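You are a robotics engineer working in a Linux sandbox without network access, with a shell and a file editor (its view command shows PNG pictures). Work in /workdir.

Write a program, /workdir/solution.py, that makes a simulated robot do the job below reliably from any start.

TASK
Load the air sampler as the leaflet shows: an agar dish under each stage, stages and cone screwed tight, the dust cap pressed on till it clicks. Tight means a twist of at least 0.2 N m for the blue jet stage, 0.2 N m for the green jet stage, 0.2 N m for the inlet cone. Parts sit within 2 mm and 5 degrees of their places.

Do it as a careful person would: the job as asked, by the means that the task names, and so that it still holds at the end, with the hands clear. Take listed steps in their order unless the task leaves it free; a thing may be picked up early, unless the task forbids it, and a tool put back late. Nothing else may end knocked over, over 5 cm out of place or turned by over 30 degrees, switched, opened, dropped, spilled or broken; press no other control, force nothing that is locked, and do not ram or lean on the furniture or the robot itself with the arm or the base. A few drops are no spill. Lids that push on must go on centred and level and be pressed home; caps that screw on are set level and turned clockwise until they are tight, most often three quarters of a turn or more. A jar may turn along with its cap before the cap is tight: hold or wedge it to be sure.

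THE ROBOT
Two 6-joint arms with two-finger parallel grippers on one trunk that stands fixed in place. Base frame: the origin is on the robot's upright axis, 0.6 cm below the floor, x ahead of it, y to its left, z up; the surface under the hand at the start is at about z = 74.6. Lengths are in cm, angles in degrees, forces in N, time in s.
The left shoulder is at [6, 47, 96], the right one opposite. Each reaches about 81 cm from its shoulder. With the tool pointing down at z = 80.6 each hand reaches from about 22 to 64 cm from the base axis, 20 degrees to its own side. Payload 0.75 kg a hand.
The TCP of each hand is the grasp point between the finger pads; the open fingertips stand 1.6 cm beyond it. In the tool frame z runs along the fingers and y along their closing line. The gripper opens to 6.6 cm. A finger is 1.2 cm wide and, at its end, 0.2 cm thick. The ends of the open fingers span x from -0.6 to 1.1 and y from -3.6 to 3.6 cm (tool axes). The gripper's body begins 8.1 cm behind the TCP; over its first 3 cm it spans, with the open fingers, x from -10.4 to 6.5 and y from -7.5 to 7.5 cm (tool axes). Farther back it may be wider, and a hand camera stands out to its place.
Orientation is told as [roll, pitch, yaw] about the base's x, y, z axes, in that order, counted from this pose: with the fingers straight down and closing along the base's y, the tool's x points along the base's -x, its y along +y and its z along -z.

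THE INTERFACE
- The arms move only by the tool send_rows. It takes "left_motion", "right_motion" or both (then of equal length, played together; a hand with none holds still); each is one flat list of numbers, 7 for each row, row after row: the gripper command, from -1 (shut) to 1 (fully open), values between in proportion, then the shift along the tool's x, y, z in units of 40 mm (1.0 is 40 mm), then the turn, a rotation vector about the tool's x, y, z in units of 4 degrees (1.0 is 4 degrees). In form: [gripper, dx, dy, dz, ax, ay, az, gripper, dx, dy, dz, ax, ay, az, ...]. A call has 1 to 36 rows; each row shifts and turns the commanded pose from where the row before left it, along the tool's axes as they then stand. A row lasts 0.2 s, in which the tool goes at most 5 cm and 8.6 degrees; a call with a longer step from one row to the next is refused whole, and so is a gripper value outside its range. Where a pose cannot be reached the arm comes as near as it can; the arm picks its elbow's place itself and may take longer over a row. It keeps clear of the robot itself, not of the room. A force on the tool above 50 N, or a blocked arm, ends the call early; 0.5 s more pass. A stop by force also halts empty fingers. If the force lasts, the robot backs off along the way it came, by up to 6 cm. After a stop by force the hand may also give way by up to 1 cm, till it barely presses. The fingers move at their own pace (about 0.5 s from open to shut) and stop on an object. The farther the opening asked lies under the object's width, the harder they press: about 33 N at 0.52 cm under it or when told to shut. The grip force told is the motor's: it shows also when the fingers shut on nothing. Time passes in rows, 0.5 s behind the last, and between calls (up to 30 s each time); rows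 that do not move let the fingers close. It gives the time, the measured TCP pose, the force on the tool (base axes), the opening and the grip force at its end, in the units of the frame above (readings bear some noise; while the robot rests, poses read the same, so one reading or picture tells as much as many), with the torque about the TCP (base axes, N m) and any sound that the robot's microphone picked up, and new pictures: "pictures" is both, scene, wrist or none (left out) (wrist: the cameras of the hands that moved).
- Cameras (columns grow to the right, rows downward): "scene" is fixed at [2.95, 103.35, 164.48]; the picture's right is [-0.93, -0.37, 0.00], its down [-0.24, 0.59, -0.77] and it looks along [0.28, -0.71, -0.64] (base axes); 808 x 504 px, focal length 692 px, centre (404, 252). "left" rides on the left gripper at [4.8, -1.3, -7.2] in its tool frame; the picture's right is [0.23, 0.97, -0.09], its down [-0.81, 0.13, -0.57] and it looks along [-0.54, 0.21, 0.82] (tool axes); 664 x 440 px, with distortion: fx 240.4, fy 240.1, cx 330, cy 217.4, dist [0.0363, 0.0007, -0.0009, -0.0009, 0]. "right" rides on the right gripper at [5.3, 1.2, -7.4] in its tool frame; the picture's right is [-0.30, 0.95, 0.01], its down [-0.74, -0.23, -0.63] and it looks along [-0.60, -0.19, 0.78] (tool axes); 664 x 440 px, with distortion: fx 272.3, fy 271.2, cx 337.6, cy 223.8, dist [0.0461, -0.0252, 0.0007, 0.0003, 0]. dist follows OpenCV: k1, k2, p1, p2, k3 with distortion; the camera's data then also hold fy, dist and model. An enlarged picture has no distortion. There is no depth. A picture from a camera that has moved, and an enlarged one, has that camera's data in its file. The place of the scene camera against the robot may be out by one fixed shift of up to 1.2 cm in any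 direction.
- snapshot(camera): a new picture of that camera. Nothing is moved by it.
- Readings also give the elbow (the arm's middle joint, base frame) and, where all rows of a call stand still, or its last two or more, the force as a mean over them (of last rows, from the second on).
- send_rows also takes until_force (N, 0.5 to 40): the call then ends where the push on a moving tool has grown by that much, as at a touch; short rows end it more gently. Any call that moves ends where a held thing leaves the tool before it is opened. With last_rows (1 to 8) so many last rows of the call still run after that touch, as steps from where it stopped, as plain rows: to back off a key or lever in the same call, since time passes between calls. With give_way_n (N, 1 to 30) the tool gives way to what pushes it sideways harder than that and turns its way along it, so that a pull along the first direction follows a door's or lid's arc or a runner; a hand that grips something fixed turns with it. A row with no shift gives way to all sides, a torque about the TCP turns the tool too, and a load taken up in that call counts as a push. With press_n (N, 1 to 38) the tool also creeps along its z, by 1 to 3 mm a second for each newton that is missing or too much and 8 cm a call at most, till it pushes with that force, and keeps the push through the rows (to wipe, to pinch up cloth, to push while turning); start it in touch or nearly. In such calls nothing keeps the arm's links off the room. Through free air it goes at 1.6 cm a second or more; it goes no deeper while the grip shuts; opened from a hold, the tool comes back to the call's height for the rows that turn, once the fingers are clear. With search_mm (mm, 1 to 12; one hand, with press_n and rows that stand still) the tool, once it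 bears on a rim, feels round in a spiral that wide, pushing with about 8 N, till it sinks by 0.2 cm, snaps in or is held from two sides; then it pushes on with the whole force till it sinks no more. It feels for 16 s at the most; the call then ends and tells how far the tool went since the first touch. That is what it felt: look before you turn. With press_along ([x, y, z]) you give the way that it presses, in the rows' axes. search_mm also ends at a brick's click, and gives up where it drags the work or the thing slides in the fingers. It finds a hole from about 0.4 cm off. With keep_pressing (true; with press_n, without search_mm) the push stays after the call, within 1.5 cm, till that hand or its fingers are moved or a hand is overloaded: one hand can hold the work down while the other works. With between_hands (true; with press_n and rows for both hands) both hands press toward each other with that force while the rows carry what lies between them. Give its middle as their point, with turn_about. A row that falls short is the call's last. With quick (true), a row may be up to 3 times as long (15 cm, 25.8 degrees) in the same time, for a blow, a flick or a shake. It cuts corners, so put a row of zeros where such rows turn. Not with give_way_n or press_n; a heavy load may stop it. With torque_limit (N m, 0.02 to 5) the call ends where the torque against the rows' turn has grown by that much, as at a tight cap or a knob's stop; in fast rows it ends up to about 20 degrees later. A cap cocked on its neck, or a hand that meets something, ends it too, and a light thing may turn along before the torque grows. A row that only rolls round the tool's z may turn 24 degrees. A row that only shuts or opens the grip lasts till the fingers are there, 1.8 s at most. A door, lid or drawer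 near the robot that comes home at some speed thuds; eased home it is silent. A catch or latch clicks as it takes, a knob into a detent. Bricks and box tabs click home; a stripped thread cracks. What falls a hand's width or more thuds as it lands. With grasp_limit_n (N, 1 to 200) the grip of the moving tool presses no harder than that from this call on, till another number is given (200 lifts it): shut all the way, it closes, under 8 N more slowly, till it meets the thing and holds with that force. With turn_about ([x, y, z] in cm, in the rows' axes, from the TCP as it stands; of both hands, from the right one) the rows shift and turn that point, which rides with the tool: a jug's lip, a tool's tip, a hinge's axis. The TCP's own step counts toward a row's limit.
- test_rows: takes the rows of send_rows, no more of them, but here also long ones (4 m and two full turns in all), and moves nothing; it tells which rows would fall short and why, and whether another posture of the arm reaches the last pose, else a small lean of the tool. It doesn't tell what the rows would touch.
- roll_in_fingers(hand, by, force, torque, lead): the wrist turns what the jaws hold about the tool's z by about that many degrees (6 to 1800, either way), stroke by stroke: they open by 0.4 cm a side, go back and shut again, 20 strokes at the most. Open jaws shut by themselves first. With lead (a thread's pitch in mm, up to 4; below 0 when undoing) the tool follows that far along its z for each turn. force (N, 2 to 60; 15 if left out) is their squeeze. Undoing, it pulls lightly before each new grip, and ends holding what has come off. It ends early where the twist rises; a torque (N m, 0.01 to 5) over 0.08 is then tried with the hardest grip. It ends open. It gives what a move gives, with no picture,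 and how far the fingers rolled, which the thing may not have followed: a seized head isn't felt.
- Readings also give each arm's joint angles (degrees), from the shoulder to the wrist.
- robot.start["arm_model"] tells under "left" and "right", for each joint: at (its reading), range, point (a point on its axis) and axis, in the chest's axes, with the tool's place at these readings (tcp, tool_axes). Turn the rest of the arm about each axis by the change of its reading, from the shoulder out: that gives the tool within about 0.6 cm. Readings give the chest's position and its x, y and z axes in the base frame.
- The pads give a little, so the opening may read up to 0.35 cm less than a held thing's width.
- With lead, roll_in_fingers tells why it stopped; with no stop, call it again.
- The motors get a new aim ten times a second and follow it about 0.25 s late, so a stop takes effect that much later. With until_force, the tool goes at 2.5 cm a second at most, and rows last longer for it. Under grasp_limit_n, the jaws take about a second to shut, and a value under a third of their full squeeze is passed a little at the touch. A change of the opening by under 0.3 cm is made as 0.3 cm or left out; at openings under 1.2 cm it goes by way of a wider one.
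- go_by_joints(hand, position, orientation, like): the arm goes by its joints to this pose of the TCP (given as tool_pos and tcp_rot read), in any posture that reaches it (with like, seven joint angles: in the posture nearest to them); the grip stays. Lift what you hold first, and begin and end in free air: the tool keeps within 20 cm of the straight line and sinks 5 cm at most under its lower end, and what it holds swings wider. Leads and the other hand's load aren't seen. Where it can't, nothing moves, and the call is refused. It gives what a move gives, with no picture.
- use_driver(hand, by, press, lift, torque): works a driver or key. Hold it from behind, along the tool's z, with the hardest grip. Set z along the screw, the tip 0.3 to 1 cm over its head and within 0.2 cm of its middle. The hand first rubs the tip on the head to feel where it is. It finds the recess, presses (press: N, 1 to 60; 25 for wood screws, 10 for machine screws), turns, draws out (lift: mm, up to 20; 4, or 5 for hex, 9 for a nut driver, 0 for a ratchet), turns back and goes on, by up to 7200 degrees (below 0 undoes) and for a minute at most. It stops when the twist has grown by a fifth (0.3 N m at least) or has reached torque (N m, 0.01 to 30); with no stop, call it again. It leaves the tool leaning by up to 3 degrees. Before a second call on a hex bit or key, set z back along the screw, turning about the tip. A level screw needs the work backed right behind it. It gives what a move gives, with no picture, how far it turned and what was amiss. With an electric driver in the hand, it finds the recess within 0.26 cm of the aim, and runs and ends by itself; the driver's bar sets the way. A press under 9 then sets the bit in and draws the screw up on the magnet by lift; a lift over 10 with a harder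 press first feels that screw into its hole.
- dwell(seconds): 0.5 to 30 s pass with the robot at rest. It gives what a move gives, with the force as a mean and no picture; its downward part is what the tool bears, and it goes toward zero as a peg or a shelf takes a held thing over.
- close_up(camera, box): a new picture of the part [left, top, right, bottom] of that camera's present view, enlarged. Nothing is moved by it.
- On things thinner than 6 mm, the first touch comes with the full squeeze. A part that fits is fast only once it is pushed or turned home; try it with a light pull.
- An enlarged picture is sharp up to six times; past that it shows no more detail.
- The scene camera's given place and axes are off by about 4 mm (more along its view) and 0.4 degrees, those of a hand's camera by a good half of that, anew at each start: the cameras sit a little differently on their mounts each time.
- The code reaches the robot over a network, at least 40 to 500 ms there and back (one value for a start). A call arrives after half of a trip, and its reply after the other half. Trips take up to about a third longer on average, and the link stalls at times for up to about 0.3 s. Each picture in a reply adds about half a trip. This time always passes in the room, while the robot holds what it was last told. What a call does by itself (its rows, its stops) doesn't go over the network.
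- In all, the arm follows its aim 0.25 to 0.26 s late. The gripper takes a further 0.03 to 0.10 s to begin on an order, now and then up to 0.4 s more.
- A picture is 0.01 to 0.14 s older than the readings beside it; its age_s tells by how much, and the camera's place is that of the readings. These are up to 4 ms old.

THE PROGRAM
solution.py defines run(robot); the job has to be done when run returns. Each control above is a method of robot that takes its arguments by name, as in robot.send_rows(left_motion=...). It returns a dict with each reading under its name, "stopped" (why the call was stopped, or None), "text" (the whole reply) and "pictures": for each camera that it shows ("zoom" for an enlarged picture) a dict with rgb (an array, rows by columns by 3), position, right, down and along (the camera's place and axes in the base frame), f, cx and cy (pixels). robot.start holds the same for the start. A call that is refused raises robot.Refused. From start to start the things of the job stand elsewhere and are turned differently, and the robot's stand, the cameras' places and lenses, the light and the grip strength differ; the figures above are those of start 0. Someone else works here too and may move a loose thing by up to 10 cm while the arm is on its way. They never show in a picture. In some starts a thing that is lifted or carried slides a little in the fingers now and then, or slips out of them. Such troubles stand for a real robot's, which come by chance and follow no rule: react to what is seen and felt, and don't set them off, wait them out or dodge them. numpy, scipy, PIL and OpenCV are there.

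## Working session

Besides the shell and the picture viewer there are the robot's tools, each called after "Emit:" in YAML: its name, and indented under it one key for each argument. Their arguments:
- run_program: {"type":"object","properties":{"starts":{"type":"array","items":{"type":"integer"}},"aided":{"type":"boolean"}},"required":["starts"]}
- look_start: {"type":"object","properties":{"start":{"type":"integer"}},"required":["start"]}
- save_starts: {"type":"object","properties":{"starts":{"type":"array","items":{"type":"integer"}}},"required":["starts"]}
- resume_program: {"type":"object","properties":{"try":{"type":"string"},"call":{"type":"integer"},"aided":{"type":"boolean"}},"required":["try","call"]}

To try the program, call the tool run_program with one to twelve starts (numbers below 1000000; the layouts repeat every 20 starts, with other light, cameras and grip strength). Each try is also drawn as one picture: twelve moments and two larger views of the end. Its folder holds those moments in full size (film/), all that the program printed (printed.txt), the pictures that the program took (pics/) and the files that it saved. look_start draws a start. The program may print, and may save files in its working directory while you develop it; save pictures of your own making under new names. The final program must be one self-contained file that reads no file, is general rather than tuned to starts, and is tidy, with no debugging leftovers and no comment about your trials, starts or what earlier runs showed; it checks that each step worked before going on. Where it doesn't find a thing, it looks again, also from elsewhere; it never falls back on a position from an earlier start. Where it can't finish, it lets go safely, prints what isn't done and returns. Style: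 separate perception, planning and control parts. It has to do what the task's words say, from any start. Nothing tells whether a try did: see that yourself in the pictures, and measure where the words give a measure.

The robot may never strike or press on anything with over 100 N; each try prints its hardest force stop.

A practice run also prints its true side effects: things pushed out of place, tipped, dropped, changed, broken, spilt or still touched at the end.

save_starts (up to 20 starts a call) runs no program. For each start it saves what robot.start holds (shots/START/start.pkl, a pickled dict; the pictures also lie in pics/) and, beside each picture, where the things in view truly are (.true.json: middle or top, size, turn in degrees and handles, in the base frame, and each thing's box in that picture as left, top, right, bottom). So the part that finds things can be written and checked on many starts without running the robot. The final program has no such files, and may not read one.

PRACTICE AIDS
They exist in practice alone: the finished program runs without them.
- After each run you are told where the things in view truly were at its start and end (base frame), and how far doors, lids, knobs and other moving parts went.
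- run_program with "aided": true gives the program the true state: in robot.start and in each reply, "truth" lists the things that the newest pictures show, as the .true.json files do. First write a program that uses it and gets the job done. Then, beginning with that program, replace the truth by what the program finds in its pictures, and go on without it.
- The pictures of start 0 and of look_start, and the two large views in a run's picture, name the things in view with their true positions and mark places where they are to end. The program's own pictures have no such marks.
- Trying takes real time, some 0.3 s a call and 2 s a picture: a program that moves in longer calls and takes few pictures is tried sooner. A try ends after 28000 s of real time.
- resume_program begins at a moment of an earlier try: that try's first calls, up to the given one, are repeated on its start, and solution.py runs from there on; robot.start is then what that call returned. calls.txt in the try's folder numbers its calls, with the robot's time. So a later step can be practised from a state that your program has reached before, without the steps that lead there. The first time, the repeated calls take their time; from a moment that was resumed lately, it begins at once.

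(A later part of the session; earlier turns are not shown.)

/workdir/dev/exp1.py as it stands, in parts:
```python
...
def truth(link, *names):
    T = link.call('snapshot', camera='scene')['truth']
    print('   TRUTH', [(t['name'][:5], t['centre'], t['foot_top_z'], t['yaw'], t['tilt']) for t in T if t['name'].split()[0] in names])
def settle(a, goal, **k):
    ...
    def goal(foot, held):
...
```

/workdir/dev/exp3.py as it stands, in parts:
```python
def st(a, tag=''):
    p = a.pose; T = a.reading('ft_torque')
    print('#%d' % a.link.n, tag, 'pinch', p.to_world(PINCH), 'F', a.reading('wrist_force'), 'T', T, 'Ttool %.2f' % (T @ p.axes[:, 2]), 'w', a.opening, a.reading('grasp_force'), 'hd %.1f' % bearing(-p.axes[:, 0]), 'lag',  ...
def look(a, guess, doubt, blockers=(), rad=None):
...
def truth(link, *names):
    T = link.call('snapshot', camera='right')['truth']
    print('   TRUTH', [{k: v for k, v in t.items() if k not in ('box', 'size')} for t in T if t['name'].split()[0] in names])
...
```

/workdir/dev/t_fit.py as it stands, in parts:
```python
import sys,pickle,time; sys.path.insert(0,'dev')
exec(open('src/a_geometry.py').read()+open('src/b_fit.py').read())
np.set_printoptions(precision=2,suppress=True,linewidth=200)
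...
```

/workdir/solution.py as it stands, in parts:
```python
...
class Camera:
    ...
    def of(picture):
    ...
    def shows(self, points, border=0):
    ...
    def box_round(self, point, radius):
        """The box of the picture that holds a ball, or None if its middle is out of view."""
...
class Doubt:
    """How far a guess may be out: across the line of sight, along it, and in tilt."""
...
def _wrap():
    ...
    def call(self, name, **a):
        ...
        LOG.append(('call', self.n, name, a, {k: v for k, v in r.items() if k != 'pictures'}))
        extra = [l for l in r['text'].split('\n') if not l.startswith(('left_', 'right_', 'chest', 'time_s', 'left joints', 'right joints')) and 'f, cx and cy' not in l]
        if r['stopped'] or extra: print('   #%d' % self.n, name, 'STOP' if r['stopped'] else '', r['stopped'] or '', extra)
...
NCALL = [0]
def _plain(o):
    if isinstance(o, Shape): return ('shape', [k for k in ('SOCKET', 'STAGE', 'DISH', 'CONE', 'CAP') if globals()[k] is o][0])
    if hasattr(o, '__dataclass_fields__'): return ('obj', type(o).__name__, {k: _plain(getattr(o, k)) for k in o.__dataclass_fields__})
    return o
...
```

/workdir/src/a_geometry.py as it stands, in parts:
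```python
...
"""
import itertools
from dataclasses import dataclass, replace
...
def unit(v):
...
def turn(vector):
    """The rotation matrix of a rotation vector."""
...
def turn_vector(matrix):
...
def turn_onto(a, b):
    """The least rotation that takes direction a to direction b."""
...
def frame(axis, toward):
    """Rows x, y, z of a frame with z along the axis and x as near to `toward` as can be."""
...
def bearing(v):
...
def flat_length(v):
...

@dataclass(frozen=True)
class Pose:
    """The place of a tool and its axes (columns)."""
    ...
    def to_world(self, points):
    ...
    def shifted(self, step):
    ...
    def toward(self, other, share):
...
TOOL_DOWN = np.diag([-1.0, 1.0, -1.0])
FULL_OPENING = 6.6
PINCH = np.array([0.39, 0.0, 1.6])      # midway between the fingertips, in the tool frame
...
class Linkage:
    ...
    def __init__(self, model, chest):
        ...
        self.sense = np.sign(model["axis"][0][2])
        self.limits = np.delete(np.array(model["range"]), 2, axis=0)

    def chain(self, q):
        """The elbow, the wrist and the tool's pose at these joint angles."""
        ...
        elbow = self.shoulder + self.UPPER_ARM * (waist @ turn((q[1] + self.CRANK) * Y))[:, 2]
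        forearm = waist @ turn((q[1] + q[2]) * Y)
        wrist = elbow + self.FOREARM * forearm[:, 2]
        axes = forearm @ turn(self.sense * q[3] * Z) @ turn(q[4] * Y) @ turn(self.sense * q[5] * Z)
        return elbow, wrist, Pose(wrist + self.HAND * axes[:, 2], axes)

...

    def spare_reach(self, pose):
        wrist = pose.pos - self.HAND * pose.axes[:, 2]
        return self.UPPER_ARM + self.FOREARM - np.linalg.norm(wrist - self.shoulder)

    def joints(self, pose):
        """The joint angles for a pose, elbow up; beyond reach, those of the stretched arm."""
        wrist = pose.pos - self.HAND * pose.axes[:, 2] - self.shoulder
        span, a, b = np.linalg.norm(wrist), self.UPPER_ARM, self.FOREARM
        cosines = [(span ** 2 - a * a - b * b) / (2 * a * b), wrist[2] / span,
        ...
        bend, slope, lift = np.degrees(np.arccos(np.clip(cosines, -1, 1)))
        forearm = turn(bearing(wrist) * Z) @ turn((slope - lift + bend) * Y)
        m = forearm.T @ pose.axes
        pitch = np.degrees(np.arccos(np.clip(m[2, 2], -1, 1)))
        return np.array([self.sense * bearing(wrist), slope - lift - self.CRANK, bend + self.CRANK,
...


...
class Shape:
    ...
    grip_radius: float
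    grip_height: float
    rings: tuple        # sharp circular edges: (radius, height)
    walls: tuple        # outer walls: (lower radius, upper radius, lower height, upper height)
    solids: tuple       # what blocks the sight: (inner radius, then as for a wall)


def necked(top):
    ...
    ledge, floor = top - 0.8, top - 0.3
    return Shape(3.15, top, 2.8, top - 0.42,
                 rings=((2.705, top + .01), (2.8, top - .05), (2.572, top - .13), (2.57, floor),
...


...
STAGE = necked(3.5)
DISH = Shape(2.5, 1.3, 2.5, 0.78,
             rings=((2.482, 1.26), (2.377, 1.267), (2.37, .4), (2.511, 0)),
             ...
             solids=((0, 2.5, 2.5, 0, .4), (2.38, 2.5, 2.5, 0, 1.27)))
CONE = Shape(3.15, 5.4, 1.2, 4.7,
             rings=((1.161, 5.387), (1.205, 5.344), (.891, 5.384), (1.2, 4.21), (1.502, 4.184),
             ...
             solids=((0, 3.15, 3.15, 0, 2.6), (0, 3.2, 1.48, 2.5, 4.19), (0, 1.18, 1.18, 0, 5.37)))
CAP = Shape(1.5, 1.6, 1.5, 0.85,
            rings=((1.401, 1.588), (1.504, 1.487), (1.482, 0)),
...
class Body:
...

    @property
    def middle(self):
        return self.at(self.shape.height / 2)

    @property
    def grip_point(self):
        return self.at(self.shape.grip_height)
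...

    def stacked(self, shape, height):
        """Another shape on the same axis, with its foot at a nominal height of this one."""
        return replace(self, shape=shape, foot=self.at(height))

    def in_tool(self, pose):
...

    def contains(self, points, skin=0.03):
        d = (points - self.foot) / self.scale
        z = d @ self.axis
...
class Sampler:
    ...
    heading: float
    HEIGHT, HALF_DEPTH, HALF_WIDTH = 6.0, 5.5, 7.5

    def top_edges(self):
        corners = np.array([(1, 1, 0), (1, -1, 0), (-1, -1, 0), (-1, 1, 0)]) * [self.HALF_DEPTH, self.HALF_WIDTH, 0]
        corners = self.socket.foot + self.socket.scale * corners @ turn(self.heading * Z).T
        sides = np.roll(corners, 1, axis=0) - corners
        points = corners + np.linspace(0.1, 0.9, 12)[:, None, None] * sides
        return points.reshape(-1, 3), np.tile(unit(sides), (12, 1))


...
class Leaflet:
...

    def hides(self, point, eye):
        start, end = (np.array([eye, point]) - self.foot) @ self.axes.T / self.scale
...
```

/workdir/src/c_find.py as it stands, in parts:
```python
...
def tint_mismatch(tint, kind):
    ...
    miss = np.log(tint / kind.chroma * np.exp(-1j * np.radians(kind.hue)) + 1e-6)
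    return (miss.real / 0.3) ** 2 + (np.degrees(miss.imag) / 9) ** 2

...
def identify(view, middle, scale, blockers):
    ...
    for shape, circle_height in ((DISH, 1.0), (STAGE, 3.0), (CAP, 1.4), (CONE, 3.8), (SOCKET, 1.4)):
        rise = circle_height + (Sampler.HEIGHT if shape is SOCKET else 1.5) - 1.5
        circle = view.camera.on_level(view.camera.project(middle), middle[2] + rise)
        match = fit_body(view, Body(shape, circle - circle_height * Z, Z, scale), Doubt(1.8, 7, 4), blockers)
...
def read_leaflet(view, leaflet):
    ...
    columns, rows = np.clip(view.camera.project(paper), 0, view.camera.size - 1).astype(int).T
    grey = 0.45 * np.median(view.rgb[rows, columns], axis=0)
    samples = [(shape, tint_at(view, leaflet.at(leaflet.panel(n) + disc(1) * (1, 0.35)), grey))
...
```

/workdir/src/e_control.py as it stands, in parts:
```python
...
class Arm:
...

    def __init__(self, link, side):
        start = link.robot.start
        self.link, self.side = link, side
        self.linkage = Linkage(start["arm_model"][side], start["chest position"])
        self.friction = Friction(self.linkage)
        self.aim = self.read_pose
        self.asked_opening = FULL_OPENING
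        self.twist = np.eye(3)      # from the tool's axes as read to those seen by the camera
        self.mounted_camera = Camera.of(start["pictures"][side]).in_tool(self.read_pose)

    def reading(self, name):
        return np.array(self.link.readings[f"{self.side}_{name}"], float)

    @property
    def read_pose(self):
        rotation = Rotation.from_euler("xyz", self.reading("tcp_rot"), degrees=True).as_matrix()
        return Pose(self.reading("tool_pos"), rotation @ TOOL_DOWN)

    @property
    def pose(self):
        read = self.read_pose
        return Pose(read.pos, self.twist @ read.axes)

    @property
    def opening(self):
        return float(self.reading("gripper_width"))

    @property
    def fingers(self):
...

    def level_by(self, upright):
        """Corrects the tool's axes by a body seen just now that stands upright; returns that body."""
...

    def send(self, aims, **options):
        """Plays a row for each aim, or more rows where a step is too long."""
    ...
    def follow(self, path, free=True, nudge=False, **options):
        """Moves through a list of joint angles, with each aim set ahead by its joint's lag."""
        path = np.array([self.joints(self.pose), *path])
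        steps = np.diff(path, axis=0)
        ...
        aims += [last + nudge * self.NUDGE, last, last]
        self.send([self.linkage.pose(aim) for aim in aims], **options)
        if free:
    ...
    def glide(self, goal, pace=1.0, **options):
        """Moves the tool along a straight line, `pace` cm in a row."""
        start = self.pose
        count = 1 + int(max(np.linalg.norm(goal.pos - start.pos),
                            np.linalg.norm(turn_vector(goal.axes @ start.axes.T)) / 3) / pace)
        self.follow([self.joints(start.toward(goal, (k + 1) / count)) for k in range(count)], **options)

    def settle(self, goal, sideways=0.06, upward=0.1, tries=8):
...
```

View /workdir/view/a.png

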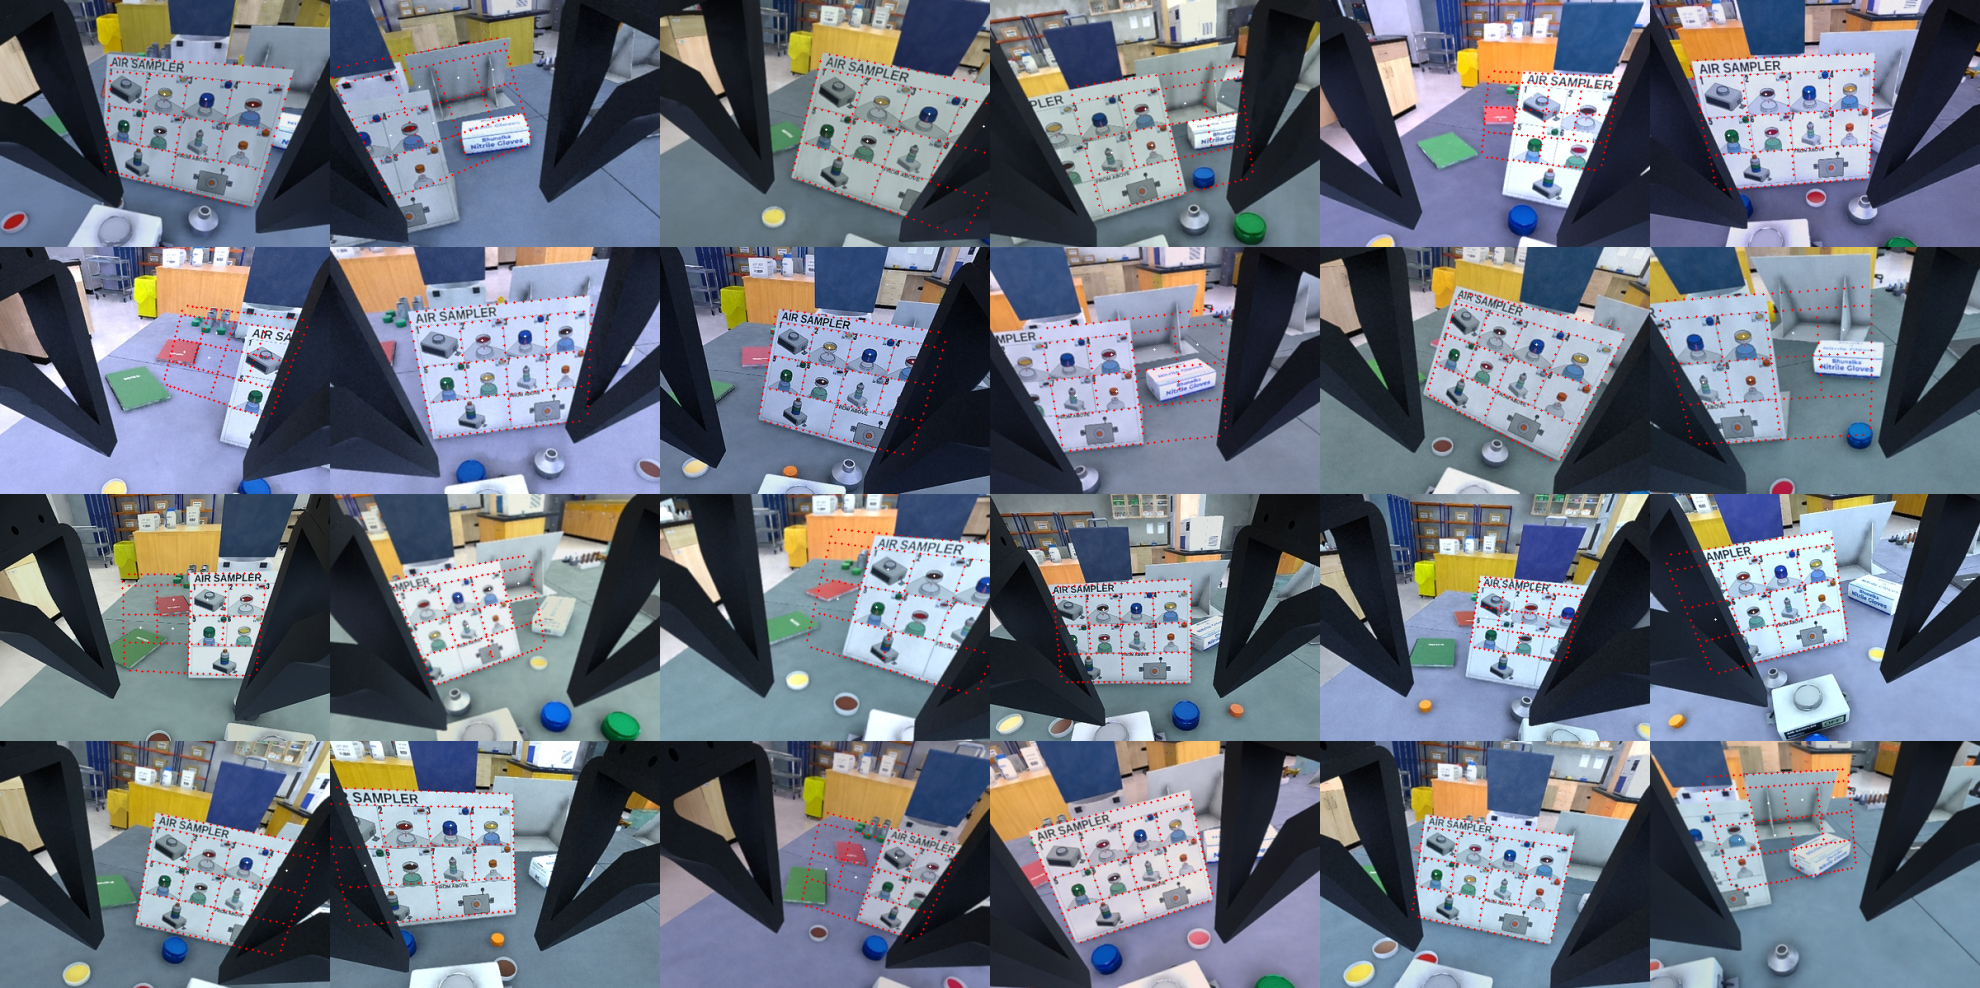

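```bash
cd /workdir && python3 - <<'E'
import re
def sub(f,a,b):
    s=open(f).read(); assert a in s,(f,a); open(f,'w').write(s.replace(a,b))
g='src/a_geometry.py'
sub(g,'''        self.limits = np.delete(np.array(model["range"]), 2, axis=0)
''','''        self.limits = np.delete(np.array(model["range"]), 2, axis=0)
        self.twist = np.eye(3)      # how the hand is turned off its readings, in the waist's axes
''')
sub(g,'''        forearm = waist @ turn((q[1] + q[2]) * Y)
        wrist = elbow + self.FOREARM * forearm[:, 2]
        axes = forearm @ turn(self.sense * q[3] * Z) @ turn(q[4] * Y) @ turn(self.sense * q[5] * Z)
''','''        forearm = turn((q[1] + q[2]) * Y)
        wrist = elbow + self.FOREARM * waist @ forearm[:, 2]
        hand = turn(self.sense * q[3] * Z) @ turn(q[4] * Y) @ turn(self.sense * q[5] * Z)
        axes = waist @ self.twist @ forearm @ hand
''')
sub(g,'''    def spare_reach(self, pose):
        wrist = pose.pos - self.HAND * pose.axes[:, 2]
        return self.UPPER_ARM + self.FOREARM - np.linalg.norm(wrist - self.shoulder)
''','''    def to_wrist(self, pose):
        return pose.pos - self.HAND * pose.axes[:, 2] - self.shoulder

    def spare_reach(self, pose):
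        return self.UPPER_ARM + self.FOREARM - np.linalg.norm(self.to_wrist(pose))

    def correct(self, q, rotation):
        """Takes note that the hand is truly turned by this much more about the wrist."""
        waist = turn(self.sense * q[0] * Z)
        self.twist = waist.T @ rotation @ waist @ self.twist
''')
sub(g,'''        wrist = pose.pos - self.HAND * pose.axes[:, 2] - self.shoulder
''','''        wrist = self.to_wrist(pose)
''')
sub(g,'''        forearm = turn(bearing(wrist) * Z) @ turn((slope - lift + bend) * Y)
        m = forearm.T @ pose.axes
''','''        m = (turn(bearing(wrist) * Z) @ self.twist @ turn((slope - lift + bend) * Y)).T @ pose.axes
''')
sub(g,'''    grip_height: float
''','''    grip_height: float
    sink: float         # how far its foot ends below the top of what it sits on
''')
sub(g,"Shape(3.15, top, 2.8, top - 0.42,","Shape(3.15, top, 2.8, top - 0.42, 0.8,")
sub(g,"Shape(2.5, 1.3, 2.5, 0.78,","Shape(2.5, 1.3, 2.5, 0.78, 0.3,")
sub(g,"Shape(3.15, 5.4, 1.2, 4.7,","Shape(3.15, 5.4, 1.2, 4.7, 0.8,")
sub(g,"Shape(1.5, 1.6, 1.5, 0.85,","Shape(1.5, 1.6, 1.5, 0.85, 1.2,")
sub(g,'''    def stacked(self, shape, height):
        """Another shape on the same axis, with its foot at a nominal height of this one."""
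        return replace(self, shape=shape, foot=self.at(height))
''','''    def seat_for(self, shape):
        """Another shape as it sits when it is home on this one."""
        return replace(self, shape=shape, foot=self.at(self.shape.height - shape.sink))
''')
sub(g,'''    @property
    def grip_point(self):''','''    @property
    def top(self):
        return self.at(self.shape.height)

    @property
    def grip_point(self):''')
sub(g,'''    def contains(self, points, skin=0.03):
        d = (points - self.foot) / self.scale''','''    def distance(self, points):
        """How far points are from the upright column under the body's top."""
        return box_distance(np.c_[flat_length(points - self.middle) - self.radius, points[:, 2] - self.top[2]])

    def contains(self, points, skin=0.03):
        d = (points - self.foot) / self.scale''')
sub(g,'''@dataclass(frozen=True)
class Pose:''','''def box_distance(excess):
    """The signed distance from a box, given by how much each point lies beyond each pair of faces."""
    return np.linalg.norm(np.maximum(excess, 0), axis=-1) + np.minimum(excess.max(-1), 0)


@dataclass(frozen=True)
class Pose:''')
sub(g,'''    HEIGHT, HALF_DEPTH, HALF_WIDTH = 6.0, 5.5, 7.5
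''','''    HEIGHT, HALF_DEPTH, HALF_WIDTH = 6.0, 5.5, 7.5
    # the housing, its clamps and their feet, and its lead: the middle and the half size of each
    BLOCKS = (((0, 0, -6), (5.5, 7.5, 6)), ((0, 0, -6), (1.4, 9.3, 4.5)), ((0, 0, -6), (1.5, 10.5, 1)),
              ((7, -4, -6), (2.8, 1.2, 2.5)))

    def distance(self, points):
        local = (points - self.socket.foot) @ turn(self.heading * Z) / self.socket.scale
        return self.socket.scale * np.min([box_distance(np.abs(local - at) - half) for at, half in self.BLOCKS], 0)
''')
sub(g,'''    def hides(self, point, eye):''','''    def distance(self, points):
        across, up, out = self.axes @ (points - self.foot).T
        return box_distance(np.c_[abs(across) - self.scale * self.WIDTH / 2, up - self.scale * self.HEIGHT, out])

    def hides(self, point, eye):''')
c='src/c_find.py'
sub(c,'''    return (miss.real / 0.3) ** 2 + (np.degrees(miss.imag) / 9) ** 2''','''    return (miss.real / 0.3) ** 2 + (miss.imag / np.hypot(0.14, 0.08 / max(abs(tint), 0.2))) ** 2''')
sub(c,"grey = 0.45 *","grey = 0.38 *")
sub(c,'''        rise = circle_height + (Sampler.HEIGHT if shape is SOCKET else 1.5) - 1.5
''','''        rise = circle_height + Sampler.HEIGHT * (shape is SOCKET)
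''')
e='src/e_control.py'
s=open(e).read()
a=s.index('    def __init__(self, link, side):'); b=s.index('    @property\n    def opening')
s=s[:a]+'''    def __init__(self, link, side):
        start = link.robot.start
        self.link, self.side = link, side
        self.motors = Linkage(start["arm_model"][side], start["chest position"])     # as read and commanded
        self.linkage = Linkage(start["arm_model"][side], start["chest position"])    # as set right by the camera
        self.friction = Friction(self.motors)
        self.aim = self.read_pose
        self.asked_opening = FULL_OPENING
        self.load = None            # the body in the fingers, in the tool's frame
        self.mounted_camera = Camera.of(start["pictures"][side]).in_tool(self.read_pose)

    def reading(self, name):
        return np.array(self.link.readings[f"{self.side}_{name}"], float)

    @property
    def read_pose(self):
        rotation = Rotation.from_euler("xyz", self.reading("tcp_rot"), degrees=True).as_matrix()
        return Pose(self.reading("tool_pos"), rotation @ TOOL_DOWN)

    @property
    def joints(self):
        return self.motors.joints(self.read_pose)

    @property
    def pose(self):
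        return self.linkage.pose(self.joints)

'''+s[b:]
s=s.replace('''    def joints(self, pose):
        return self.linkage.joints(Pose(pose.pos, self.twist.T @ pose.axes))

''','''    def bearing_of(self, point):
        return bearing(point - self.linkage.shoulder)

''')
a=s.index('    def level_by'); b=s.index('    def send')
s=s[:a]+'''    def correct(self, rotation, bodies):
        """Turns the hand's assumed pose about the wrist, and with it bodies that were seen from it."""
        seen = [body.in_tool(self.pose) for body in bodies]
        self.linkage.correct(self.joints, rotation)
        return [body.in_world(self.pose) for body in seen]

    def level_by(self, upright):
        """Corrects the hand's pose by a body seen just now that stands upright; returns that body."""
        return self.correct(turn_onto(upright.axis, Z), [upright])[0]

'''+s[b:]
s=s.replace("self.joints(self.pose)","self.joints").replace("self.linkage.pose(aim) for","self.motors.pose(aim) for")
s=s.replace('''        start = self.pose
        count = 1 + int(max(np.linalg.norm(goal.pos - start.pos),
                            np.linalg.norm(turn_vector(goal.axes @ start.axes.T)) / 3) / pace)
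        self.follow([self.joints(start.toward(goal, (k + 1) / count)) for k in range(count)], **options)
''','''        self.follow(straight_path(self.linkage, self.pose, goal, pace), **options)
''')
open(e,'w').write(s)
E
cat > src/d_plan.py <<'E'
# ======================================================================================
# Planning: what is known of the bench, and poses and paths that keep clear of it
# ======================================================================================

@dataclass(eq=False)
class Thing:
    """A loose round thing on the bench."""
    body: Body
    tint: complex


class Bench:
    """What the cameras have shown so far."""

    def __init__(self):
        self.table, self.scale = 74.6, 1.0      # nominal until they are measured
        self.things = []
        self.stack = []                         # the socket and the parts on it, from the bottom up
        self.sampler = self.leaflet = None

    @property
    def base(self):
        """The body that the next part goes onto."""
        return [body for body in self.stack if body.shape is not DISH][-1]

    def shift_stack(self, step):
        self.stack = [body.shifted(step) for body in self.stack]
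        self.sampler = replace(self.sampler, socket=self.stack[0])

    def note(self, body, tint):
        """Enters a sighting. Glare only pales a colour, so the strongest tint of a thing is kept."""
        for thing in self.things:
            if thing.body.shape is body.shape and flat_length(thing.body.foot - body.foot) < 3:
                thing.body, thing.tint = body, max(thing.tint, tint, key=abs)
                return thing
        self.things.append(Thing(body, tint))
        return self.things[-1]

    def named(self, names):
        found = assign(names, [(thing.body.shape, thing.tint) for thing in self.things])
        return {name: self.things[index] for name, index in found.items()}

    def without(self, thing):
        bench = copy.copy(self)
        bench.things = [other for other in self.things if other is not thing]
        return bench

    def after_mounting(self, thing):
        bench = self.without(thing)
        bench.stack = [*self.stack, self.base.seat_for(thing.body.shape)]
        return bench

    def distance(self, points):
        """How far each point is from everything but the bench top."""
        obstacles = [thing.body for thing in self.things] + self.stack + [self.sampler, self.leaflet]
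        return np.min([np.full(len(points), 99.0)] + [o.distance(points) for o in obstacles if o], axis=0)


@dataclass(frozen=True)
class Grasp:
    arm: "Arm"
    heading: float
    tilt: float
    cost: float = 0.0

    def at(self, point):
        return pinch_pose(point, self.heading, self.tilt)


def hand_hull():
    """Points on the open fingers and on the gripper's body, in the tool's frame."""
    f = Fingers
    fingers = [(x, side * (FULL_OPENING / 2 + out), PINCH[2] - rise)
               for rise in np.arange(0, 9.5, 1.0) for side in (1, -1)
               for x in (f.TIP_BACK + f.BACK_SLOPE * rise, f.TIP_FRONT + f.FRONT_SLOPE * rise)
               for out in (f.INNER_SLOPE * rise, f.TIP_THICKNESS + f.OUTER_SLOPE * rise)]
    rail = itertools.product((-4, 0, 4), np.linspace(-7.5, 7.5, 7), (-8.1, -11.1))
    camera = itertools.product((4, 6.5), (-3, 0, 3), (-7, -11.1))
    bracket = itertools.product((-7, -10.4, -14), (-3.5, 0, 3.5), (-8.1, -13))
    motor = itertools.product((-5, 0, 5), (-4, 0, 4), (-14, -17, -20))
    return np.array([*fingers, *rail, *camera, *bracket, *motor])


HAND_HULL = hand_hull()
TILTS = (12, 18, 24, 28, 32, 36, 40, 44, 48)
SIDE_STEP, BACK_STEP = 7.5, 2.5         # where a loaded hand stands off the stack to see it


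def room_for(bench, linkage, q, load=None):
    """The least gap between an arm with its load and the things on the bench."""
    elbow, wrist, pose = linkage.chain(q)
    room = min(bench.distance(pose.to_world(HAND_HULL)).min(), bench.distance(np.linspace(elbow, wrist, 8)).min() - 4)
    if load:
        load = load.in_world(pose)
        room = min(room, bench.distance(load.foot + disc(load.radius) @ frame(load.axis, X)[:2]).min())
    return room


def strain(linkage, pose):
    """How awkward a pose is for an arm; infinite if it is out of reach or near a singular posture."""
    q, spare = linkage.joints(pose), linkage.spare_reach(pose)
    within = (q > linkage.limits[:, 0] + 4).all() and (q < linkage.limits[:, 1] - 4).all()
    if spare < 0.9 or not within or q[4] < 14 or abs(q[3]) > 110:
        return np.inf
    return 2 / spare + (25 / q[4]) ** 2 + (q[3] / 70) ** 2 + (q[5] / 150) ** 2


def within_reach(linkage, pose):
    return pose.shifted(unit(linkage.to_wrist(pose)) * min(linkage.spare_reach(pose) - 0.6, 0))


def straight_path(linkage, start, goal, pace):
    turned = np.linalg.norm(turn_vector(goal.axes @ start.axes.T))
    count = 1 + int(max(np.linalg.norm(goal.pos - start.pos), turned / 3) / pace)
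    return [linkage.joints(start.toward(goal, (k + 1) / count)) for k in range(count)]


def route(bench, arm, goal):
    """Joint angles that lead up, over and down to a pose, no higher than is needed to pass clear."""
    linkage, start = arm.linkage, arm.pose
    lowest = max(min(start.pos[2], goal.pos[2]), bench.table + 5 + (arm.load.shape.grip_height if arm.load else 0))
    for level in np.arange(lowest, max(lowest, bench.table + 34) + 1, 1.5):
        up, down = (within_reach(linkage, p.shifted(max(level - p.pos[2], 0) * Z)) for p in (start, goal))
        first, last = linkage.joints(up), linkage.joints(down)
        over = np.linspace(first, last, 2 + int((np.abs(last - first) / [3, 3, 5, 6, 6, 7]).max()))
        if all(room_for(bench, linkage, q, arm.load) > 2 and linkage.pose(q).pos[2] > lowest - 1 for q in over):
            break
    return [*straight_path(linkage, start, up, 1.5), *over[1:], *straight_path(linkage, down, goal, 1.5)]


def park_pose(arm):
    heading = 20 * np.sign(arm.linkage.shoulder[1])
    return pinch_pose(arm.linkage.shoulder + turn(heading * Z) @ [29, 0, 6], heading, 0)


def vantage(bench, arm, point, distance, swing=0):
    """A pose in which the camera sees a point from as steeply above as it can, clear of the fingers."""
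    sight = arm.mounted_camera.eye + distance * turn(-15 * Y) @ Z
    for rise, tilt in itertools.product((0, 5, 10), range(0, 50, 5)):
        axes = pinch_pose(point, arm.bearing_of(point) + swing, tilt).axes
        pose = Pose(point - axes @ sight + rise * Z, axes)
        if strain(arm.linkage, pose) < 3 and room_for(bench, arm.linkage, arm.linkage.joints(pose)) > 3:
            return pose
    return None


def reading_pose(arm, point):
    """A pose in which the camera sees the leaflet over a point of the bench between the fingers."""
    eye = point + [-46, 0, 35]
    squint = bearing(arm.mounted_camera.in_world(pinch_pose(eye, 0, 12)).axes[2])
    axes = pinch_pose(eye, -squint, 12).axes
    return within_reach(arm.linkage, Pose(eye - axes @ arm.mounted_camera.eye, axes))


def carrying_pose(load, grasp, foot):
    """The pose, near to the grasp's, that holds a load upright with its foot at a point."""
    pose = grasp.at(foot)
    pose = pose.turned(turn_onto(load.in_world(pose).axis, Z), foot)
    return pose.shifted(foot - load.in_world(pose).foot)


def cheapest(options):
    return min((option for option in options if option and option.cost < np.inf), key=lambda o: o.cost, default=None)


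def grasp_at_tilt(bench, arm, body, tilt):
    """The best heading for a hand that comes down on a body from above with this tilt."""
    def option(swing):
        grasp = Grasp(arm, arm.bearing_of(body.foot) + swing, tilt)
        pose = grasp.at(body.grip_point)
        cost = max(strain(arm.linkage, pose), strain(arm.linkage, pose.shifted(5 * Z)))
        if cost == np.inf:
            return None
        room = room_for(bench, arm.linkage, arm.linkage.joints(pose))
        return replace(grasp, cost=cost + ((tilt - 24) / 12) ** 2 + 3 / min(room, 2.5) ** 2) if room > 0.3 else None

    return cheapest(map(option, range(-130, 131, 10)))


def mounting_cost(bench, arm, shape, tilt):
    seat = bench.base.seat_for(shape)
    grasp = Grasp(arm, arm.bearing_of(seat.foot), tilt)
    return strain(arm.linkage, grasp.at(seat.grip_point + turn(grasp.heading * Z) @ [1, 0, 4]))


def mounting_grasp(bench, arms, body):
    """The best grasp by which one arm can both take a body and put it on the stack."""
    options = []
    for arm, tilt in itertools.product(arms, TILTS):
        extra = mounting_cost(bench, arm, body.shape, tilt)
        grasp = grasp_at_tilt(bench, arm, body, tilt) if extra < np.inf and tilt <= 40 else None
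        options.append(grasp and replace(grasp, cost=grasp.cost + extra))
    return cheapest(options)


@dataclass(frozen=True)
class Relay:
    """A way to set a body down where it can be taken for mounting."""
    take: Grasp
    put: Grasp
    foot: np.ndarray
    cost: float


def plan_relay(bench, later, arms, body):
    """Plans a relay on the bench as it is now, for mounting on the bench as it will be later."""
    takes = [grasp_at_tilt(bench, arm, body, tilt) for arm, tilt in itertools.product(arms, (0, *TILTS))]
    takes = sorted(filter(None, takes), key=lambda take: take.cost)[:4]
    spots = np.stack(np.meshgrid(np.arange(28, 54, 3), np.arange(-33, 34, 3), [bench.table]), -1).reshape(-1, 3)
    room = bench.distance(spots + Z)
    order = np.argsort(flat_length(spots - body.foot) / 40 + flat_length(spots - [34, 0, 0]) / 8 - np.minimum(room, 9))
    options = []
    for spot in spots[order][room[order] > 5.5][:14]:
        there = Body(body.shape, spot, Z, body.scale)
        onward = mounting_grasp(later, arms, there)
        for take in takes if onward else ():
            put = grasp_at_tilt(bench, take.arm, there, take.tilt)
            options.append(put and Relay(take, put, spot, take.cost + put.cost + onward.cost))
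    return cheapest(options)


@dataclass(frozen=True)
class Stroke:
    """A grasp on a part of the stack, and how far the hand can turn clockwise from it."""
    grasp: Grasp
    sweep: float
    cost: float


def plan_stroke(bench, arms, body):
    options = []
    for arm, tilt, sweep in itertools.product(arms, TILTS, (40, 60, 80, 100)):
        headings = arm.bearing_of(body.foot) + np.linspace(0.5, -0.5, 5) * sweep
        poses = [pinch_pose(body.grip_point + rise * Z, heading, tilt) for heading in headings for rise in (0, 3)]
        cost = max(strain(arm.linkage, pose) for pose in poses) + tilt / 12 + 200 / sweep
        if cost < np.inf and min(room_for(bench, arm.linkage, arm.linkage.joints(pose)) for pose in poses) > 1:
            options.append(Stroke(Grasp(arm, headings[0], tilt), sweep, cost))
    return cheapest(options)


E
cat > src/f_job.py <<'E'
# ======================================================================================
# The job
# ======================================================================================

class Stuck(Exception):
    """The job can't be finished."""


def look(arm, guess, doubt, blockers=(), least=0.6):
    """Where the arm's camera sees a body that should be near a guess, or None."""
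    box = arm.camera.box_round(guess.middle, guess.radius + doubt.across + 0.8)
    if box is None:
        return None
    match = fit_body(arm.view(box), guess, doubt, (arm.fingers, *blockers))
    return match.body if match.quality > least else None


def require(value, complaint):
    if not value:
        raise Mishap(complaint)
    return value


class Crew:
    """The two arms at the bench; one works while the other is parked."""

    def __init__(self, robot):
        self.link = Link(robot)
        self.arms = [Arm(self.link, "left"), Arm(self.link, "right")]
        self.bench = Bench()
        self.parked = set()

    def park(self, arm):
        if arm not in self.parked:
            arm.follow(route(self.bench, arm, park_pose(arm)))
            self.parked.add(arm)

    def travel(self, arm, goal):
        self.park(self.arms[arm is self.arms[0]])
        self.parked.discard(arm)
        arm.follow(route(self.bench, arm, within_reach(arm.linkage, goal)))

    def nearest_arm(self, point):
        return min(self.arms, key=lambda arm: flat_length(point - arm.linkage.shoulder))


class Surveyor:
    """Finds the parts, the sampler and the leaflet with the hands' cameras."""
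    SPOTS = ((40, 16), (56, 26), (40, -16), (56, -26), (58, -4), (58, 4), (28, 8), (40, 42), (68, 30),
             (28, -8), (40, -42), (68, -30), (24, -32), (24, 32))

    def __init__(self, crew):
        self.crew, self.bench = crew, crew.bench

    def sightings(self, arm, spot, reach, swing=0):
        """Looks down on a spot; yields the bodies near it, each with its tint and the wide view."""
        bench, spot = self.bench, np.r_[spot[:2], self.bench.table]
        pose = vantage(bench, arm, spot, 36, swing)
        if pose is None:
            return
        self.crew.travel(arm, pose)
        wide, eye = arm.view(), arm.camera.eye
        grey = np.median(wide.rgb[:len(wide.rgb) // 3], axis=(0, 1))
        known = list(bench.stack)
        for middle in find_circles(wide, spot, reach):
            box, sight = arm.camera.box_round(middle, 6.5), np.linspace(middle, eye, 80)
            explained = any(body.distance(sight).min() < 0 for body in known)
            if box and not explained and not (bench.leaflet and bench.leaflet.hides(middle, eye)):
                view = arm.view(box)
                match = identify(view, middle, bench.scale, (arm.fingers,))
                if match.quality > 0.7:
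                    known.append(match.body)
                    yield match.body, tint_of(view, match.body, grey), wide

    def scan(self, arm, spot, reach, swing=0):
        """Enters what stands near a spot in the bench's list; returns those things."""
        bench, seen = self.bench, list(self.sightings(arm, spot, reach, swing))
        if not seen:
            return []
        lean = unit(np.median([body.axis for body, _, _ in seen], axis=0))
        things = []
        for body, (as_seen, tint, wide) in zip(arm.correct(turn_onto(lean, Z), [s[0] for s in seen]), seen):
            body = replace(body, axis=Z)
            if body.shape is not SOCKET:
                things.append(bench.note(body, tint))
            elif not bench.sampler and abs(tint) < 0.35:
                bench.sampler, bench.stack = replace(fit_housing(wide, as_seen), socket=body), [body]
        return things

    def gauge(self):
        """Measures the size of the parts and the height of the bench by seeing one part from two distances."""
        bench = self.bench
        for spot in self.SPOTS:
            arm = self.crew.nearest_arm(np.r_[spot, 0])
            found = (body for body, _, _ in self.sightings(arm, spot, 20) if body.shape is not SOCKET)
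            body, looks = next(found, None), []
            for distance in (36, 22):
                pose = body and vantage(bench, arm, body.middle, distance)
                if pose and pose.pos[2] > bench.table + 11:
                    self.crew.travel(arm, pose)
                    body = look(arm, body, Doubt(2.5, 4, 4), least=0.75)
                    looks += [(arm.camera.eye, body.middle - arm.camera.eye)] if body else []
            if len(looks) == 2:
                (far_eye, far), (near_eye, near) = looks
                bench.scale = (near_eye - far_eye) @ unit(near) / ((far - near) @ unit(near))
                body = arm.level_by(body)
                bench.table = (arm.camera.eye + bench.scale * (body.foot - arm.camera.eye))[2]
                return
        raise Stuck("no part was found")

    def search(self, names, first_spots=()):
        """Looks from one place after another until the sampler and all these parts are known."""
        for swing, spot in itertools.product((0, 35, -35), (*first_spots, *self.SPOTS)):
            if self.bench.sampler and len(self.bench.named(names)) == len(names):
                return
            self.scan(self.crew.nearest_arm(np.r_[spot[:2], 0]), spot, 24, swing)
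        missing = [name for name in names if name not in self.bench.named(names)]
        raise Stuck(f"not found: {', '.join(missing) or 'the sampler'}")

    def read_order(self):
        """The names of the parts in the order that the leaflet shows."""
        bench = self.bench
        behind = np.r_[bench.sampler.socket.foot[:2], bench.table] + 22 * X
        for step in (0, 9, -9, 18, -18, 4, -4):
            spot = behind + step * Y
            for _ in range(2):
                arm = self.crew.nearest_arm(spot)
                self.crew.travel(arm, reading_pose(arm, spot))
                box = arm.camera.box_round(spot + [7, 0, 12], 22)
                view = arm.view(box)
                leaflet, quality = find_leaflet(view, bench.table)
                if quality < 0.5:
                    break
                order = read_leaflet(view, leaflet)
                if order:
                    bench.leaflet = leaflet
                    return order
                spot = leaflet.foot
        raise Stuck("the leaflet could not be read")


class Fitter:
    """Takes single parts, sets them down, and fastens them."""

    def __init__(self, crew):
        self.crew, self.bench = crew, crew.bench

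    def close_on(self, grasp, body, force):
        """Brings the open fingers from just above down round a body and shuts them; returns the body."""
        arm = grasp.arm
        arm.settle(grasp.at(body.top + 0.8 * Z), 0.3, 0.3)
        body = arm.level_by(require(look(arm, body, Doubt(0.9, 0.8, 3)), "the part is not under the hand"))
        arm.settle(grasp.at(body.top + 0.4 * Z), 0.08, 0.2)
        arm.glide(grasp.at(body.grip_point), 0.3, nudge=True)
        arm.settle(grasp.at(body.grip_point), 0.12, 0.1, tries=4)
        arm.set_fingers(0, force, rows=8)
        require(abs(arm.opening - 2 * body.shape.grip_radius * body.scale) < 0.4, "the fingers missed the part")
        return body

    def check_load(self, arm):
        """Sees how the load lies in the fingers."""
        seen = look(arm, arm.load.in_world(arm.pose), Doubt(0.8, 0.8, 8))
        arm.load = require(seen, "the part is not in the fingers").in_tool(arm.pose)

    def take(self, grasp, thing, force):
        arm, body = grasp.arm, thing.body
        self.crew.travel(arm, grasp.at(body.top + 4.5 * Z))
        body = arm.level_by(require(look(arm, body, Doubt(2.2, 2, 5)), "the part has moved"))
        thing.body = self.close_on(grasp, body, force)
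        arm.load = thing.body.in_tool(arm.pose)
        self.bench.things.remove(thing)
        arm.glide(arm.pose.shifted(2.5 * Z), 0.6)
        self.check_load(arm)

    def let_go(self, arm):
        arm.set_fingers(FULL_OPENING)
        arm.load = None
        arm.glide(within_reach(arm.linkage, arm.pose.shifted(2 * Z)), 0.6)

    def set_down(self, grasp, foot):
        """Stands the load on the bench."""
        arm = grasp.arm
        self.crew.travel(arm, carrying_pose(arm.load, grasp, foot + 2.5 * Z))
        self.check_load(arm)
        for height in np.arange(1.2, -2, -0.4):
            arm.glide(carrying_pose(arm.load, grasp, foot + height * Z), 0.3, free=height > 1, nudge=True)
            body = arm.load.in_world(arm.pose)
            if body.foot[2] > foot[2] + height + 0.4:
                break
        self.let_go(arm)
        return body

    def sight_stack(self, grasp):
        """Looks past the load at the top of the stack from either side, and enters where it is."""
        arm, bench, looks = grasp.arm, self.bench, []
        for side, doubt in ((1, Doubt(2.5, 2.5, 5)), (-1, Doubt(1.5, 1, 2))):
            seat = bench.base.seat_for(arm.load.shape)
            over = carrying_pose(arm.load, grasp, bench.stack[-1].top + turn(grasp.heading * Z) @ [-BACK_STEP, 0, 2.3])
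            swing = side * np.degrees(SIDE_STEP / flat_length(seat.foot - arm.linkage.shoulder))
            self.crew.travel(arm, over.turned(turn(swing * Z), arm.linkage.shoulder))
            seen = require(look(arm, bench.base, doubt, [arm.load.in_world(arm.pose)], 0.45), "the stack is not in sight")
            seen = arm.level_by(seen)
            bench.shift_stack(seen.top - bench.base.top)
            wrist = arm.linkage.chain(arm.joints)[1]
            looks.append((wrist, seen.top - wrist))
        (wrist1, reach1), (wrist2, reach2) = looks
        yaw = turn_onto((reach1 - reach2) * [1, 1, 0], (wrist2 - wrist1) * [1, 1, 0])
        arm.correct(yaw, [])
        bench.shift_stack((wrist1 + wrist2 + yaw @ (reach1 + reach2)) / 2 - bench.base.top)
        note('sight', wrist1 + reach1, wrist2 + reach2, 'yaw', turn_vector(yaw)[2], bench.base.top)

    def put_on_stack(self, grasp):
        """Lowers the load onto its seat, and keeps hold of it."""
        arm, bench = grasp.arm, self.bench
        self.sight_stack(grasp)
        seat, rim = bench.base.seat_for(arm.load.shape), bench.base.top
        arm.glide(carrying_pose(arm.load, grasp, bench.stack[-1].top + 2 * Z), 1.2)
        self.check_load(arm)
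        if bench.stack[-1].shape is DISH:
            arm.settle(carrying_pose(arm.load, grasp, bench.stack[-1].top + 0.4 * Z), 0.12, 0.25)
        arm.settle(carrying_pose(arm.load, grasp, rim + 0.3 * Z), 0.05, 0.15)
        st(arm, 'above', rim)
        b = look(arm, bench.base, Doubt(.3, .3, 1), [arm.load.in_world(arm.pose)], 0.1); note('direct', b and b.top - rim)
        for foot in (rim - 0.1 * Z, seat.foot - 0.1 * Z):
            arm.glide(carrying_pose(arm.load, grasp, foot), 0.2, free=False, nudge=True)
            st(arm, 'lower', seat.foot)
        self.check_load(arm)
        st(arm, 'seen', seat.foot)

    def inspect(self, arm, shape):
        """The part on top of the stack as the empty hand sees it from just above."""
        seat = self.bench.base.seat_for(shape)
        body = look(arm, seat, Doubt(0.6, 0.8, 5))
        note('inspect', body and body.foot - seat.foot, body and np.degrees(body.axis[:2]))
        return body

    def turn_part(self, arm, axis_point, sweep):
        start = arm.pose
        for angle in np.arange(10, sweep + 1, 10):
            path = [arm.linkage.joints(start.turned(turn(-(angle - d) * Z), axis_point).shifted(-0.2 * Z)) for d in (5, 0)]
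            arm.follow(path, free=False)
            twist = -arm.reading("ft_torque") @ arm.pose.axes[:, 2]
            print('  %.2f' % twist, end='')
            if twist > 0.33:
                st(arm, 'tight')
                return True
        st(arm, 'turned')
        return False

    def screw_tight(self, arm, shape, force):
        body = self.bench.base.seat_for(shape)
        self.let_go(arm)
        self.inspect(arm, shape); truth(arm)
        stroke = plan_stroke(self.bench, self.crew.arms, body)
        grasp, arm = stroke.grasp, stroke.grasp.arm
        note('stroke', arm.side, grasp.tilt, stroke.sweep)
        self.bench.stack.append(body)
        self.crew.travel(arm, grasp.at(body.top + 3 * Z))
        body = arm.level_by(require(look(arm, body, Doubt(2.2, 2, 5)), "the part has moved"))
        for _ in range(int(800 / stroke.sweep)):
            body = self.close_on(grasp, body, force)
            note('body', body.foot)
            tight = self.turn_part(arm, body.foot, stroke.sweep)
            self.let_go(arm); truth(arm)
            if tight:
                break
            self.crew.travel(arm, grasp.at(body.top + 1.5 * Z))
        self.bench.stack.pop()

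    def press_home(self, arm):
        self.let_go(arm)
        self.inspect(arm, CAP); truth(arm)


class Job:
    ATTEMPTS = 4

    def __init__(self, robot):
        self.crew = Crew(robot)
        self.bench, self.arms = self.crew.bench, self.crew.arms
        self.surveyor, self.fitter = Surveyor(self.crew), Fitter(self.crew)
        self.to_do = list(PARTS)

    def do(self):
        for arm in self.arms:
            arm.calibrate_camera()
            self.crew.park(arm)
        self.surveyor.gauge()
        note('gauge', self.bench.scale * 100, self.bench.table)
        self.surveyor.search(self.to_do)
        self.to_do = self.surveyor.read_order()
        report(self)
        later = self.bench
        for name in self.to_do:
            thing = self.bench.named(self.to_do)[name]
            if not mounting_grasp(later.without(thing), self.arms, thing.body):
                self.persist(self.relay, name, later)
            later = later.after_mounting(thing)
        while self.to_do:
            self.persist(self.mount, self.to_do[0])
            self.to_do.pop(0)
        for arm in self.arms:
            self.crew.park(arm)

    def persist(self, step, name, *details):
        for _ in range(self.ATTEMPTS):
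            try:
                return step(name, *details)
            except Mishap as mishap:
                print(f"{name}: {mishap}")
                for arm in set(self.arms) - self.crew.parked:
                    self.fitter.let_go(arm)
        raise Stuck(f"the {name} could not be handled")

    def locate(self, name):
        """Looks afresh at a part and at what stands round it."""
        spots = []
        for _ in range(4):
            self.surveyor.search(self.to_do, spots)
            thing = self.bench.named(self.to_do)[name]
            spots = [thing.body.foot]
            if thing in self.surveyor.scan(self.crew.nearest_arm(spots[0]), spots[0], 14):
                return thing
            self.bench.things.remove(thing)
        raise Mishap("it is not where it was seen")

    def relay(self, name, later):
        thing = self.locate(name)
        relay = plan_relay(self.bench.without(thing), later.without(thing), self.arms, thing.body)
        require(relay, "there is no room to take it")
        note('RELAY', name, relay.take.arm.side, relay.take.tilt, relay.take.heading, relay.foot, relay.cost)
        self.fitter.take(relay.take, thing, PARTS[name].grip_force)
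        foot = np.r_[relay.foot[:2], thing.body.foot[2]]
        thing.body = self.fitter.set_down(relay.put, foot)
        self.bench.things.append(thing)

    def mount(self, name):
        thing, kind = self.locate(name), PARTS[name]
        grasp = mounting_grasp(self.bench.without(thing), self.arms, thing.body)
        if not grasp:
            self.relay(name, self.bench)
            raise Mishap("it had to be moved")
        note('MOUNT', name, grasp.arm.side, grasp.tilt, grasp.heading, grasp.cost); NAME[0] = name
        arm = grasp.arm
        self.fitter.take(grasp, thing, kind.grip_force)
        note('width', arm.opening / 2 / kind.shape.grip_radius * 100, arm.load.grip_point)
        self.fitter.put_on_stack(replace(grasp, heading=arm.bearing_of(self.bench.base.foot)))
        if kind.shape is DISH:
            self.fitter.let_go(arm)
            self.fitter.inspect(arm, DISH); truth(arm)
        elif kind.shape is CAP:
            self.fitter.press_home(arm)
        else:
            self.fitter.screw_tight(arm, kind.shape, kind.grip_force)
        self.bench.stack.append(self.bench.base.seat_for(kind.shape))


def run(robot):
    job = Job(robot)
    try:
        job.do()
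    except Stuck as trouble:
        print(f"Stopped: {trouble}. Not done: {', '.join(job.to_do)}.")
E
sed -i 's/^import itertools/import copy\nimport itertools/' src/a_geometry.py
cat > dev/hooks.py <<'E'


# ---- development hooks ----
import pickle, time, builtins, traceback
np.set_printoptions(precision=2, suppress=True, linewidth=220)
LOG = []; NCALL = [0]; NAME = ['']; OUT = open('trace.txt', 'w'); SUM = []
def print(*a, **k):
    builtins.print(*a, **k, file=OUT); OUT.flush()
    if 'end' not in k and not str(a[0]).startswith('#'): builtins.print('#%d' % NCALL[0], *[str(x)[:150] for x in a])
def note(*a): print('#%d' % NCALL[0], *['%.2f' % x if isinstance(x, float) else x for x in a])
def st(a, tag, ref=None):
    p = a.pose; b = a.load and a.load.in_world(p)
    note(tag, *(('foot-ref', b.foot - ref, 'tilt', np.degrees(b.axis[:2])) if ref is not None else ('pinch', p.to_world(PINCH))), 'F', a.reading('wrist_force').round(), 'T', a.reading('ft_torque'), 'w', a.opening, a.reading('grasp_force'))
def truth(a):
    T = [t for t in a.link.readings.get('truth', []) if NAME[0] in t['name']]
    if 'truth' in a.link.robot.start:
        T = [t for t in a.link.call('snapshot', camera=a.side)['truth'] if NAME[0] in t['name']]
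        note('TRUTH', [(t['centre'], t['foot_top_z'], t['yaw'], t['tilt']) for t in T])
def report(job):
    b = job.bench; LOG.append(('bench', _plain([(t.body, t.tint) for t in b.things]), _plain(b.sampler), _plain(b.leaflet), b.table, b.scale, job.to_do[:]))
    note('order', [n[:2] for n in job.to_do], 'sampler', b.sampler.socket.foot, b.sampler.heading, 'leaflet', b.leaflet.foot, 'things', len(b.things))
    for n, t in b.named(job.to_do).items(): note('  ', n, t.body.foot, float(np.degrees(np.angle(t.tint))), abs(t.tint))
def _plain(o):
    if isinstance(o, Shape): return ('shape', [k for k in ('SOCKET', 'STAGE', 'DISH', 'CONE', 'CAP') if globals()[k] is o][0])
    if hasattr(o, '__dataclass_fields__'): return ('obj', type(o).__name__, {k: _plain(getattr(o, k)) for k in o.__dataclass_fields__})
    if isinstance(o, (list, tuple)): return [_plain(x) for x in o]
    return o
def _wrap():
    global fit_body, look
    call0 = Link.call
    def call(self, name, **a):
        r = call0(self, name, **a); NCALL[0] += 1
        LOG.append(('call', NCALL[0], name, a, {k: v for k, v in r.items() if k != 'pictures'}))
        extra = [l for l in r['text'].split('\n') if not l.startswith(('left_', 'right_', 'chest', 'time_s', 'taken', 'stopped', 'stops so')) and 'f, cx and cy' not in l]
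        if r['stopped'] or extra: note(name, 'STOP' if r['stopped'] else 'TEXT', r['stopped'] or '', extra)
        return r
    Link.call = call
    view0 = Arm.view
    def view(self, box=None):
        v = view0(self, box); LOG.append(('view', NCALL[0], ('png', cv2.imencode('.png', v.rgb)[1]), _plain(v.camera), _plain(self.fingers))); return v
    Arm.view = view
    learn0 = Friction.learn
    def learn(self, q, aim, senses):
        LOG.append(('lag', NCALL[0], self.linkage.sense, q, aim, senses, self.lag(q, senses))); learn0(self, q, aim, senses)
    Friction.learn = learn
    settle0 = Arm.settle
    def settle(self, goal, *a, **k):
        n = NCALL[0]; r = settle0(self, goal, *a, **k); LOG.append(('settle', n, NCALL[0] - n, a, self.pose.to_world(PINCH) - goal.to_world(PINCH))); return r
    Arm.settle = settle
    fit0 = fit_body
    def fit_body(view, guess, doubt, blockers=()):
        m = fit0(view, guess, doubt, blockers)
        LOG.append(('fit', NCALL[0], _plain(guess), _plain(doubt), _plain(blockers), _plain(m))); LAST[0] = m
        return m
    look0 = look
    def look(arm, guess, *a, **k):
        LAST[0] = None; b = look0(arm, guess, *a, **k); m = LAST[0]
        if m: note('   look', _plain(guess.shape)[1], float(m.quality), m.body.middle - guess.middle, np.degrees((m.body.axis - guess.axis)[:2]).round(1), '' if b else 'REJECTED')
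        else: note('   look: out of view')
        return b
LAST = [None]
_wrap()
_run0 = run
def run(robot):
    try: _run0(robot)
    except Exception: print('CRASH', traceback.format_exc()[-140:]); print('#', traceback.format_exc())
    finally: pickle.dump(LOG, open('log.pkl', 'wb'))
E
cat > dev/mk.sh <<'E'
#!/bin/sh
cd /workdir && cat src/[a-z]_*.py "$@" > solution.py && python3 -c "
import ast;ast.parse(open('solution.py').read())"
E
chmod +x dev/mk.sh; dev/mk.sh dev/hooks.py; rm -f runs/009_*/pics/*; python3 -m pyflakes solution.py 2>&1 | head
```

```text
python3.13: No module named pyflakes
```

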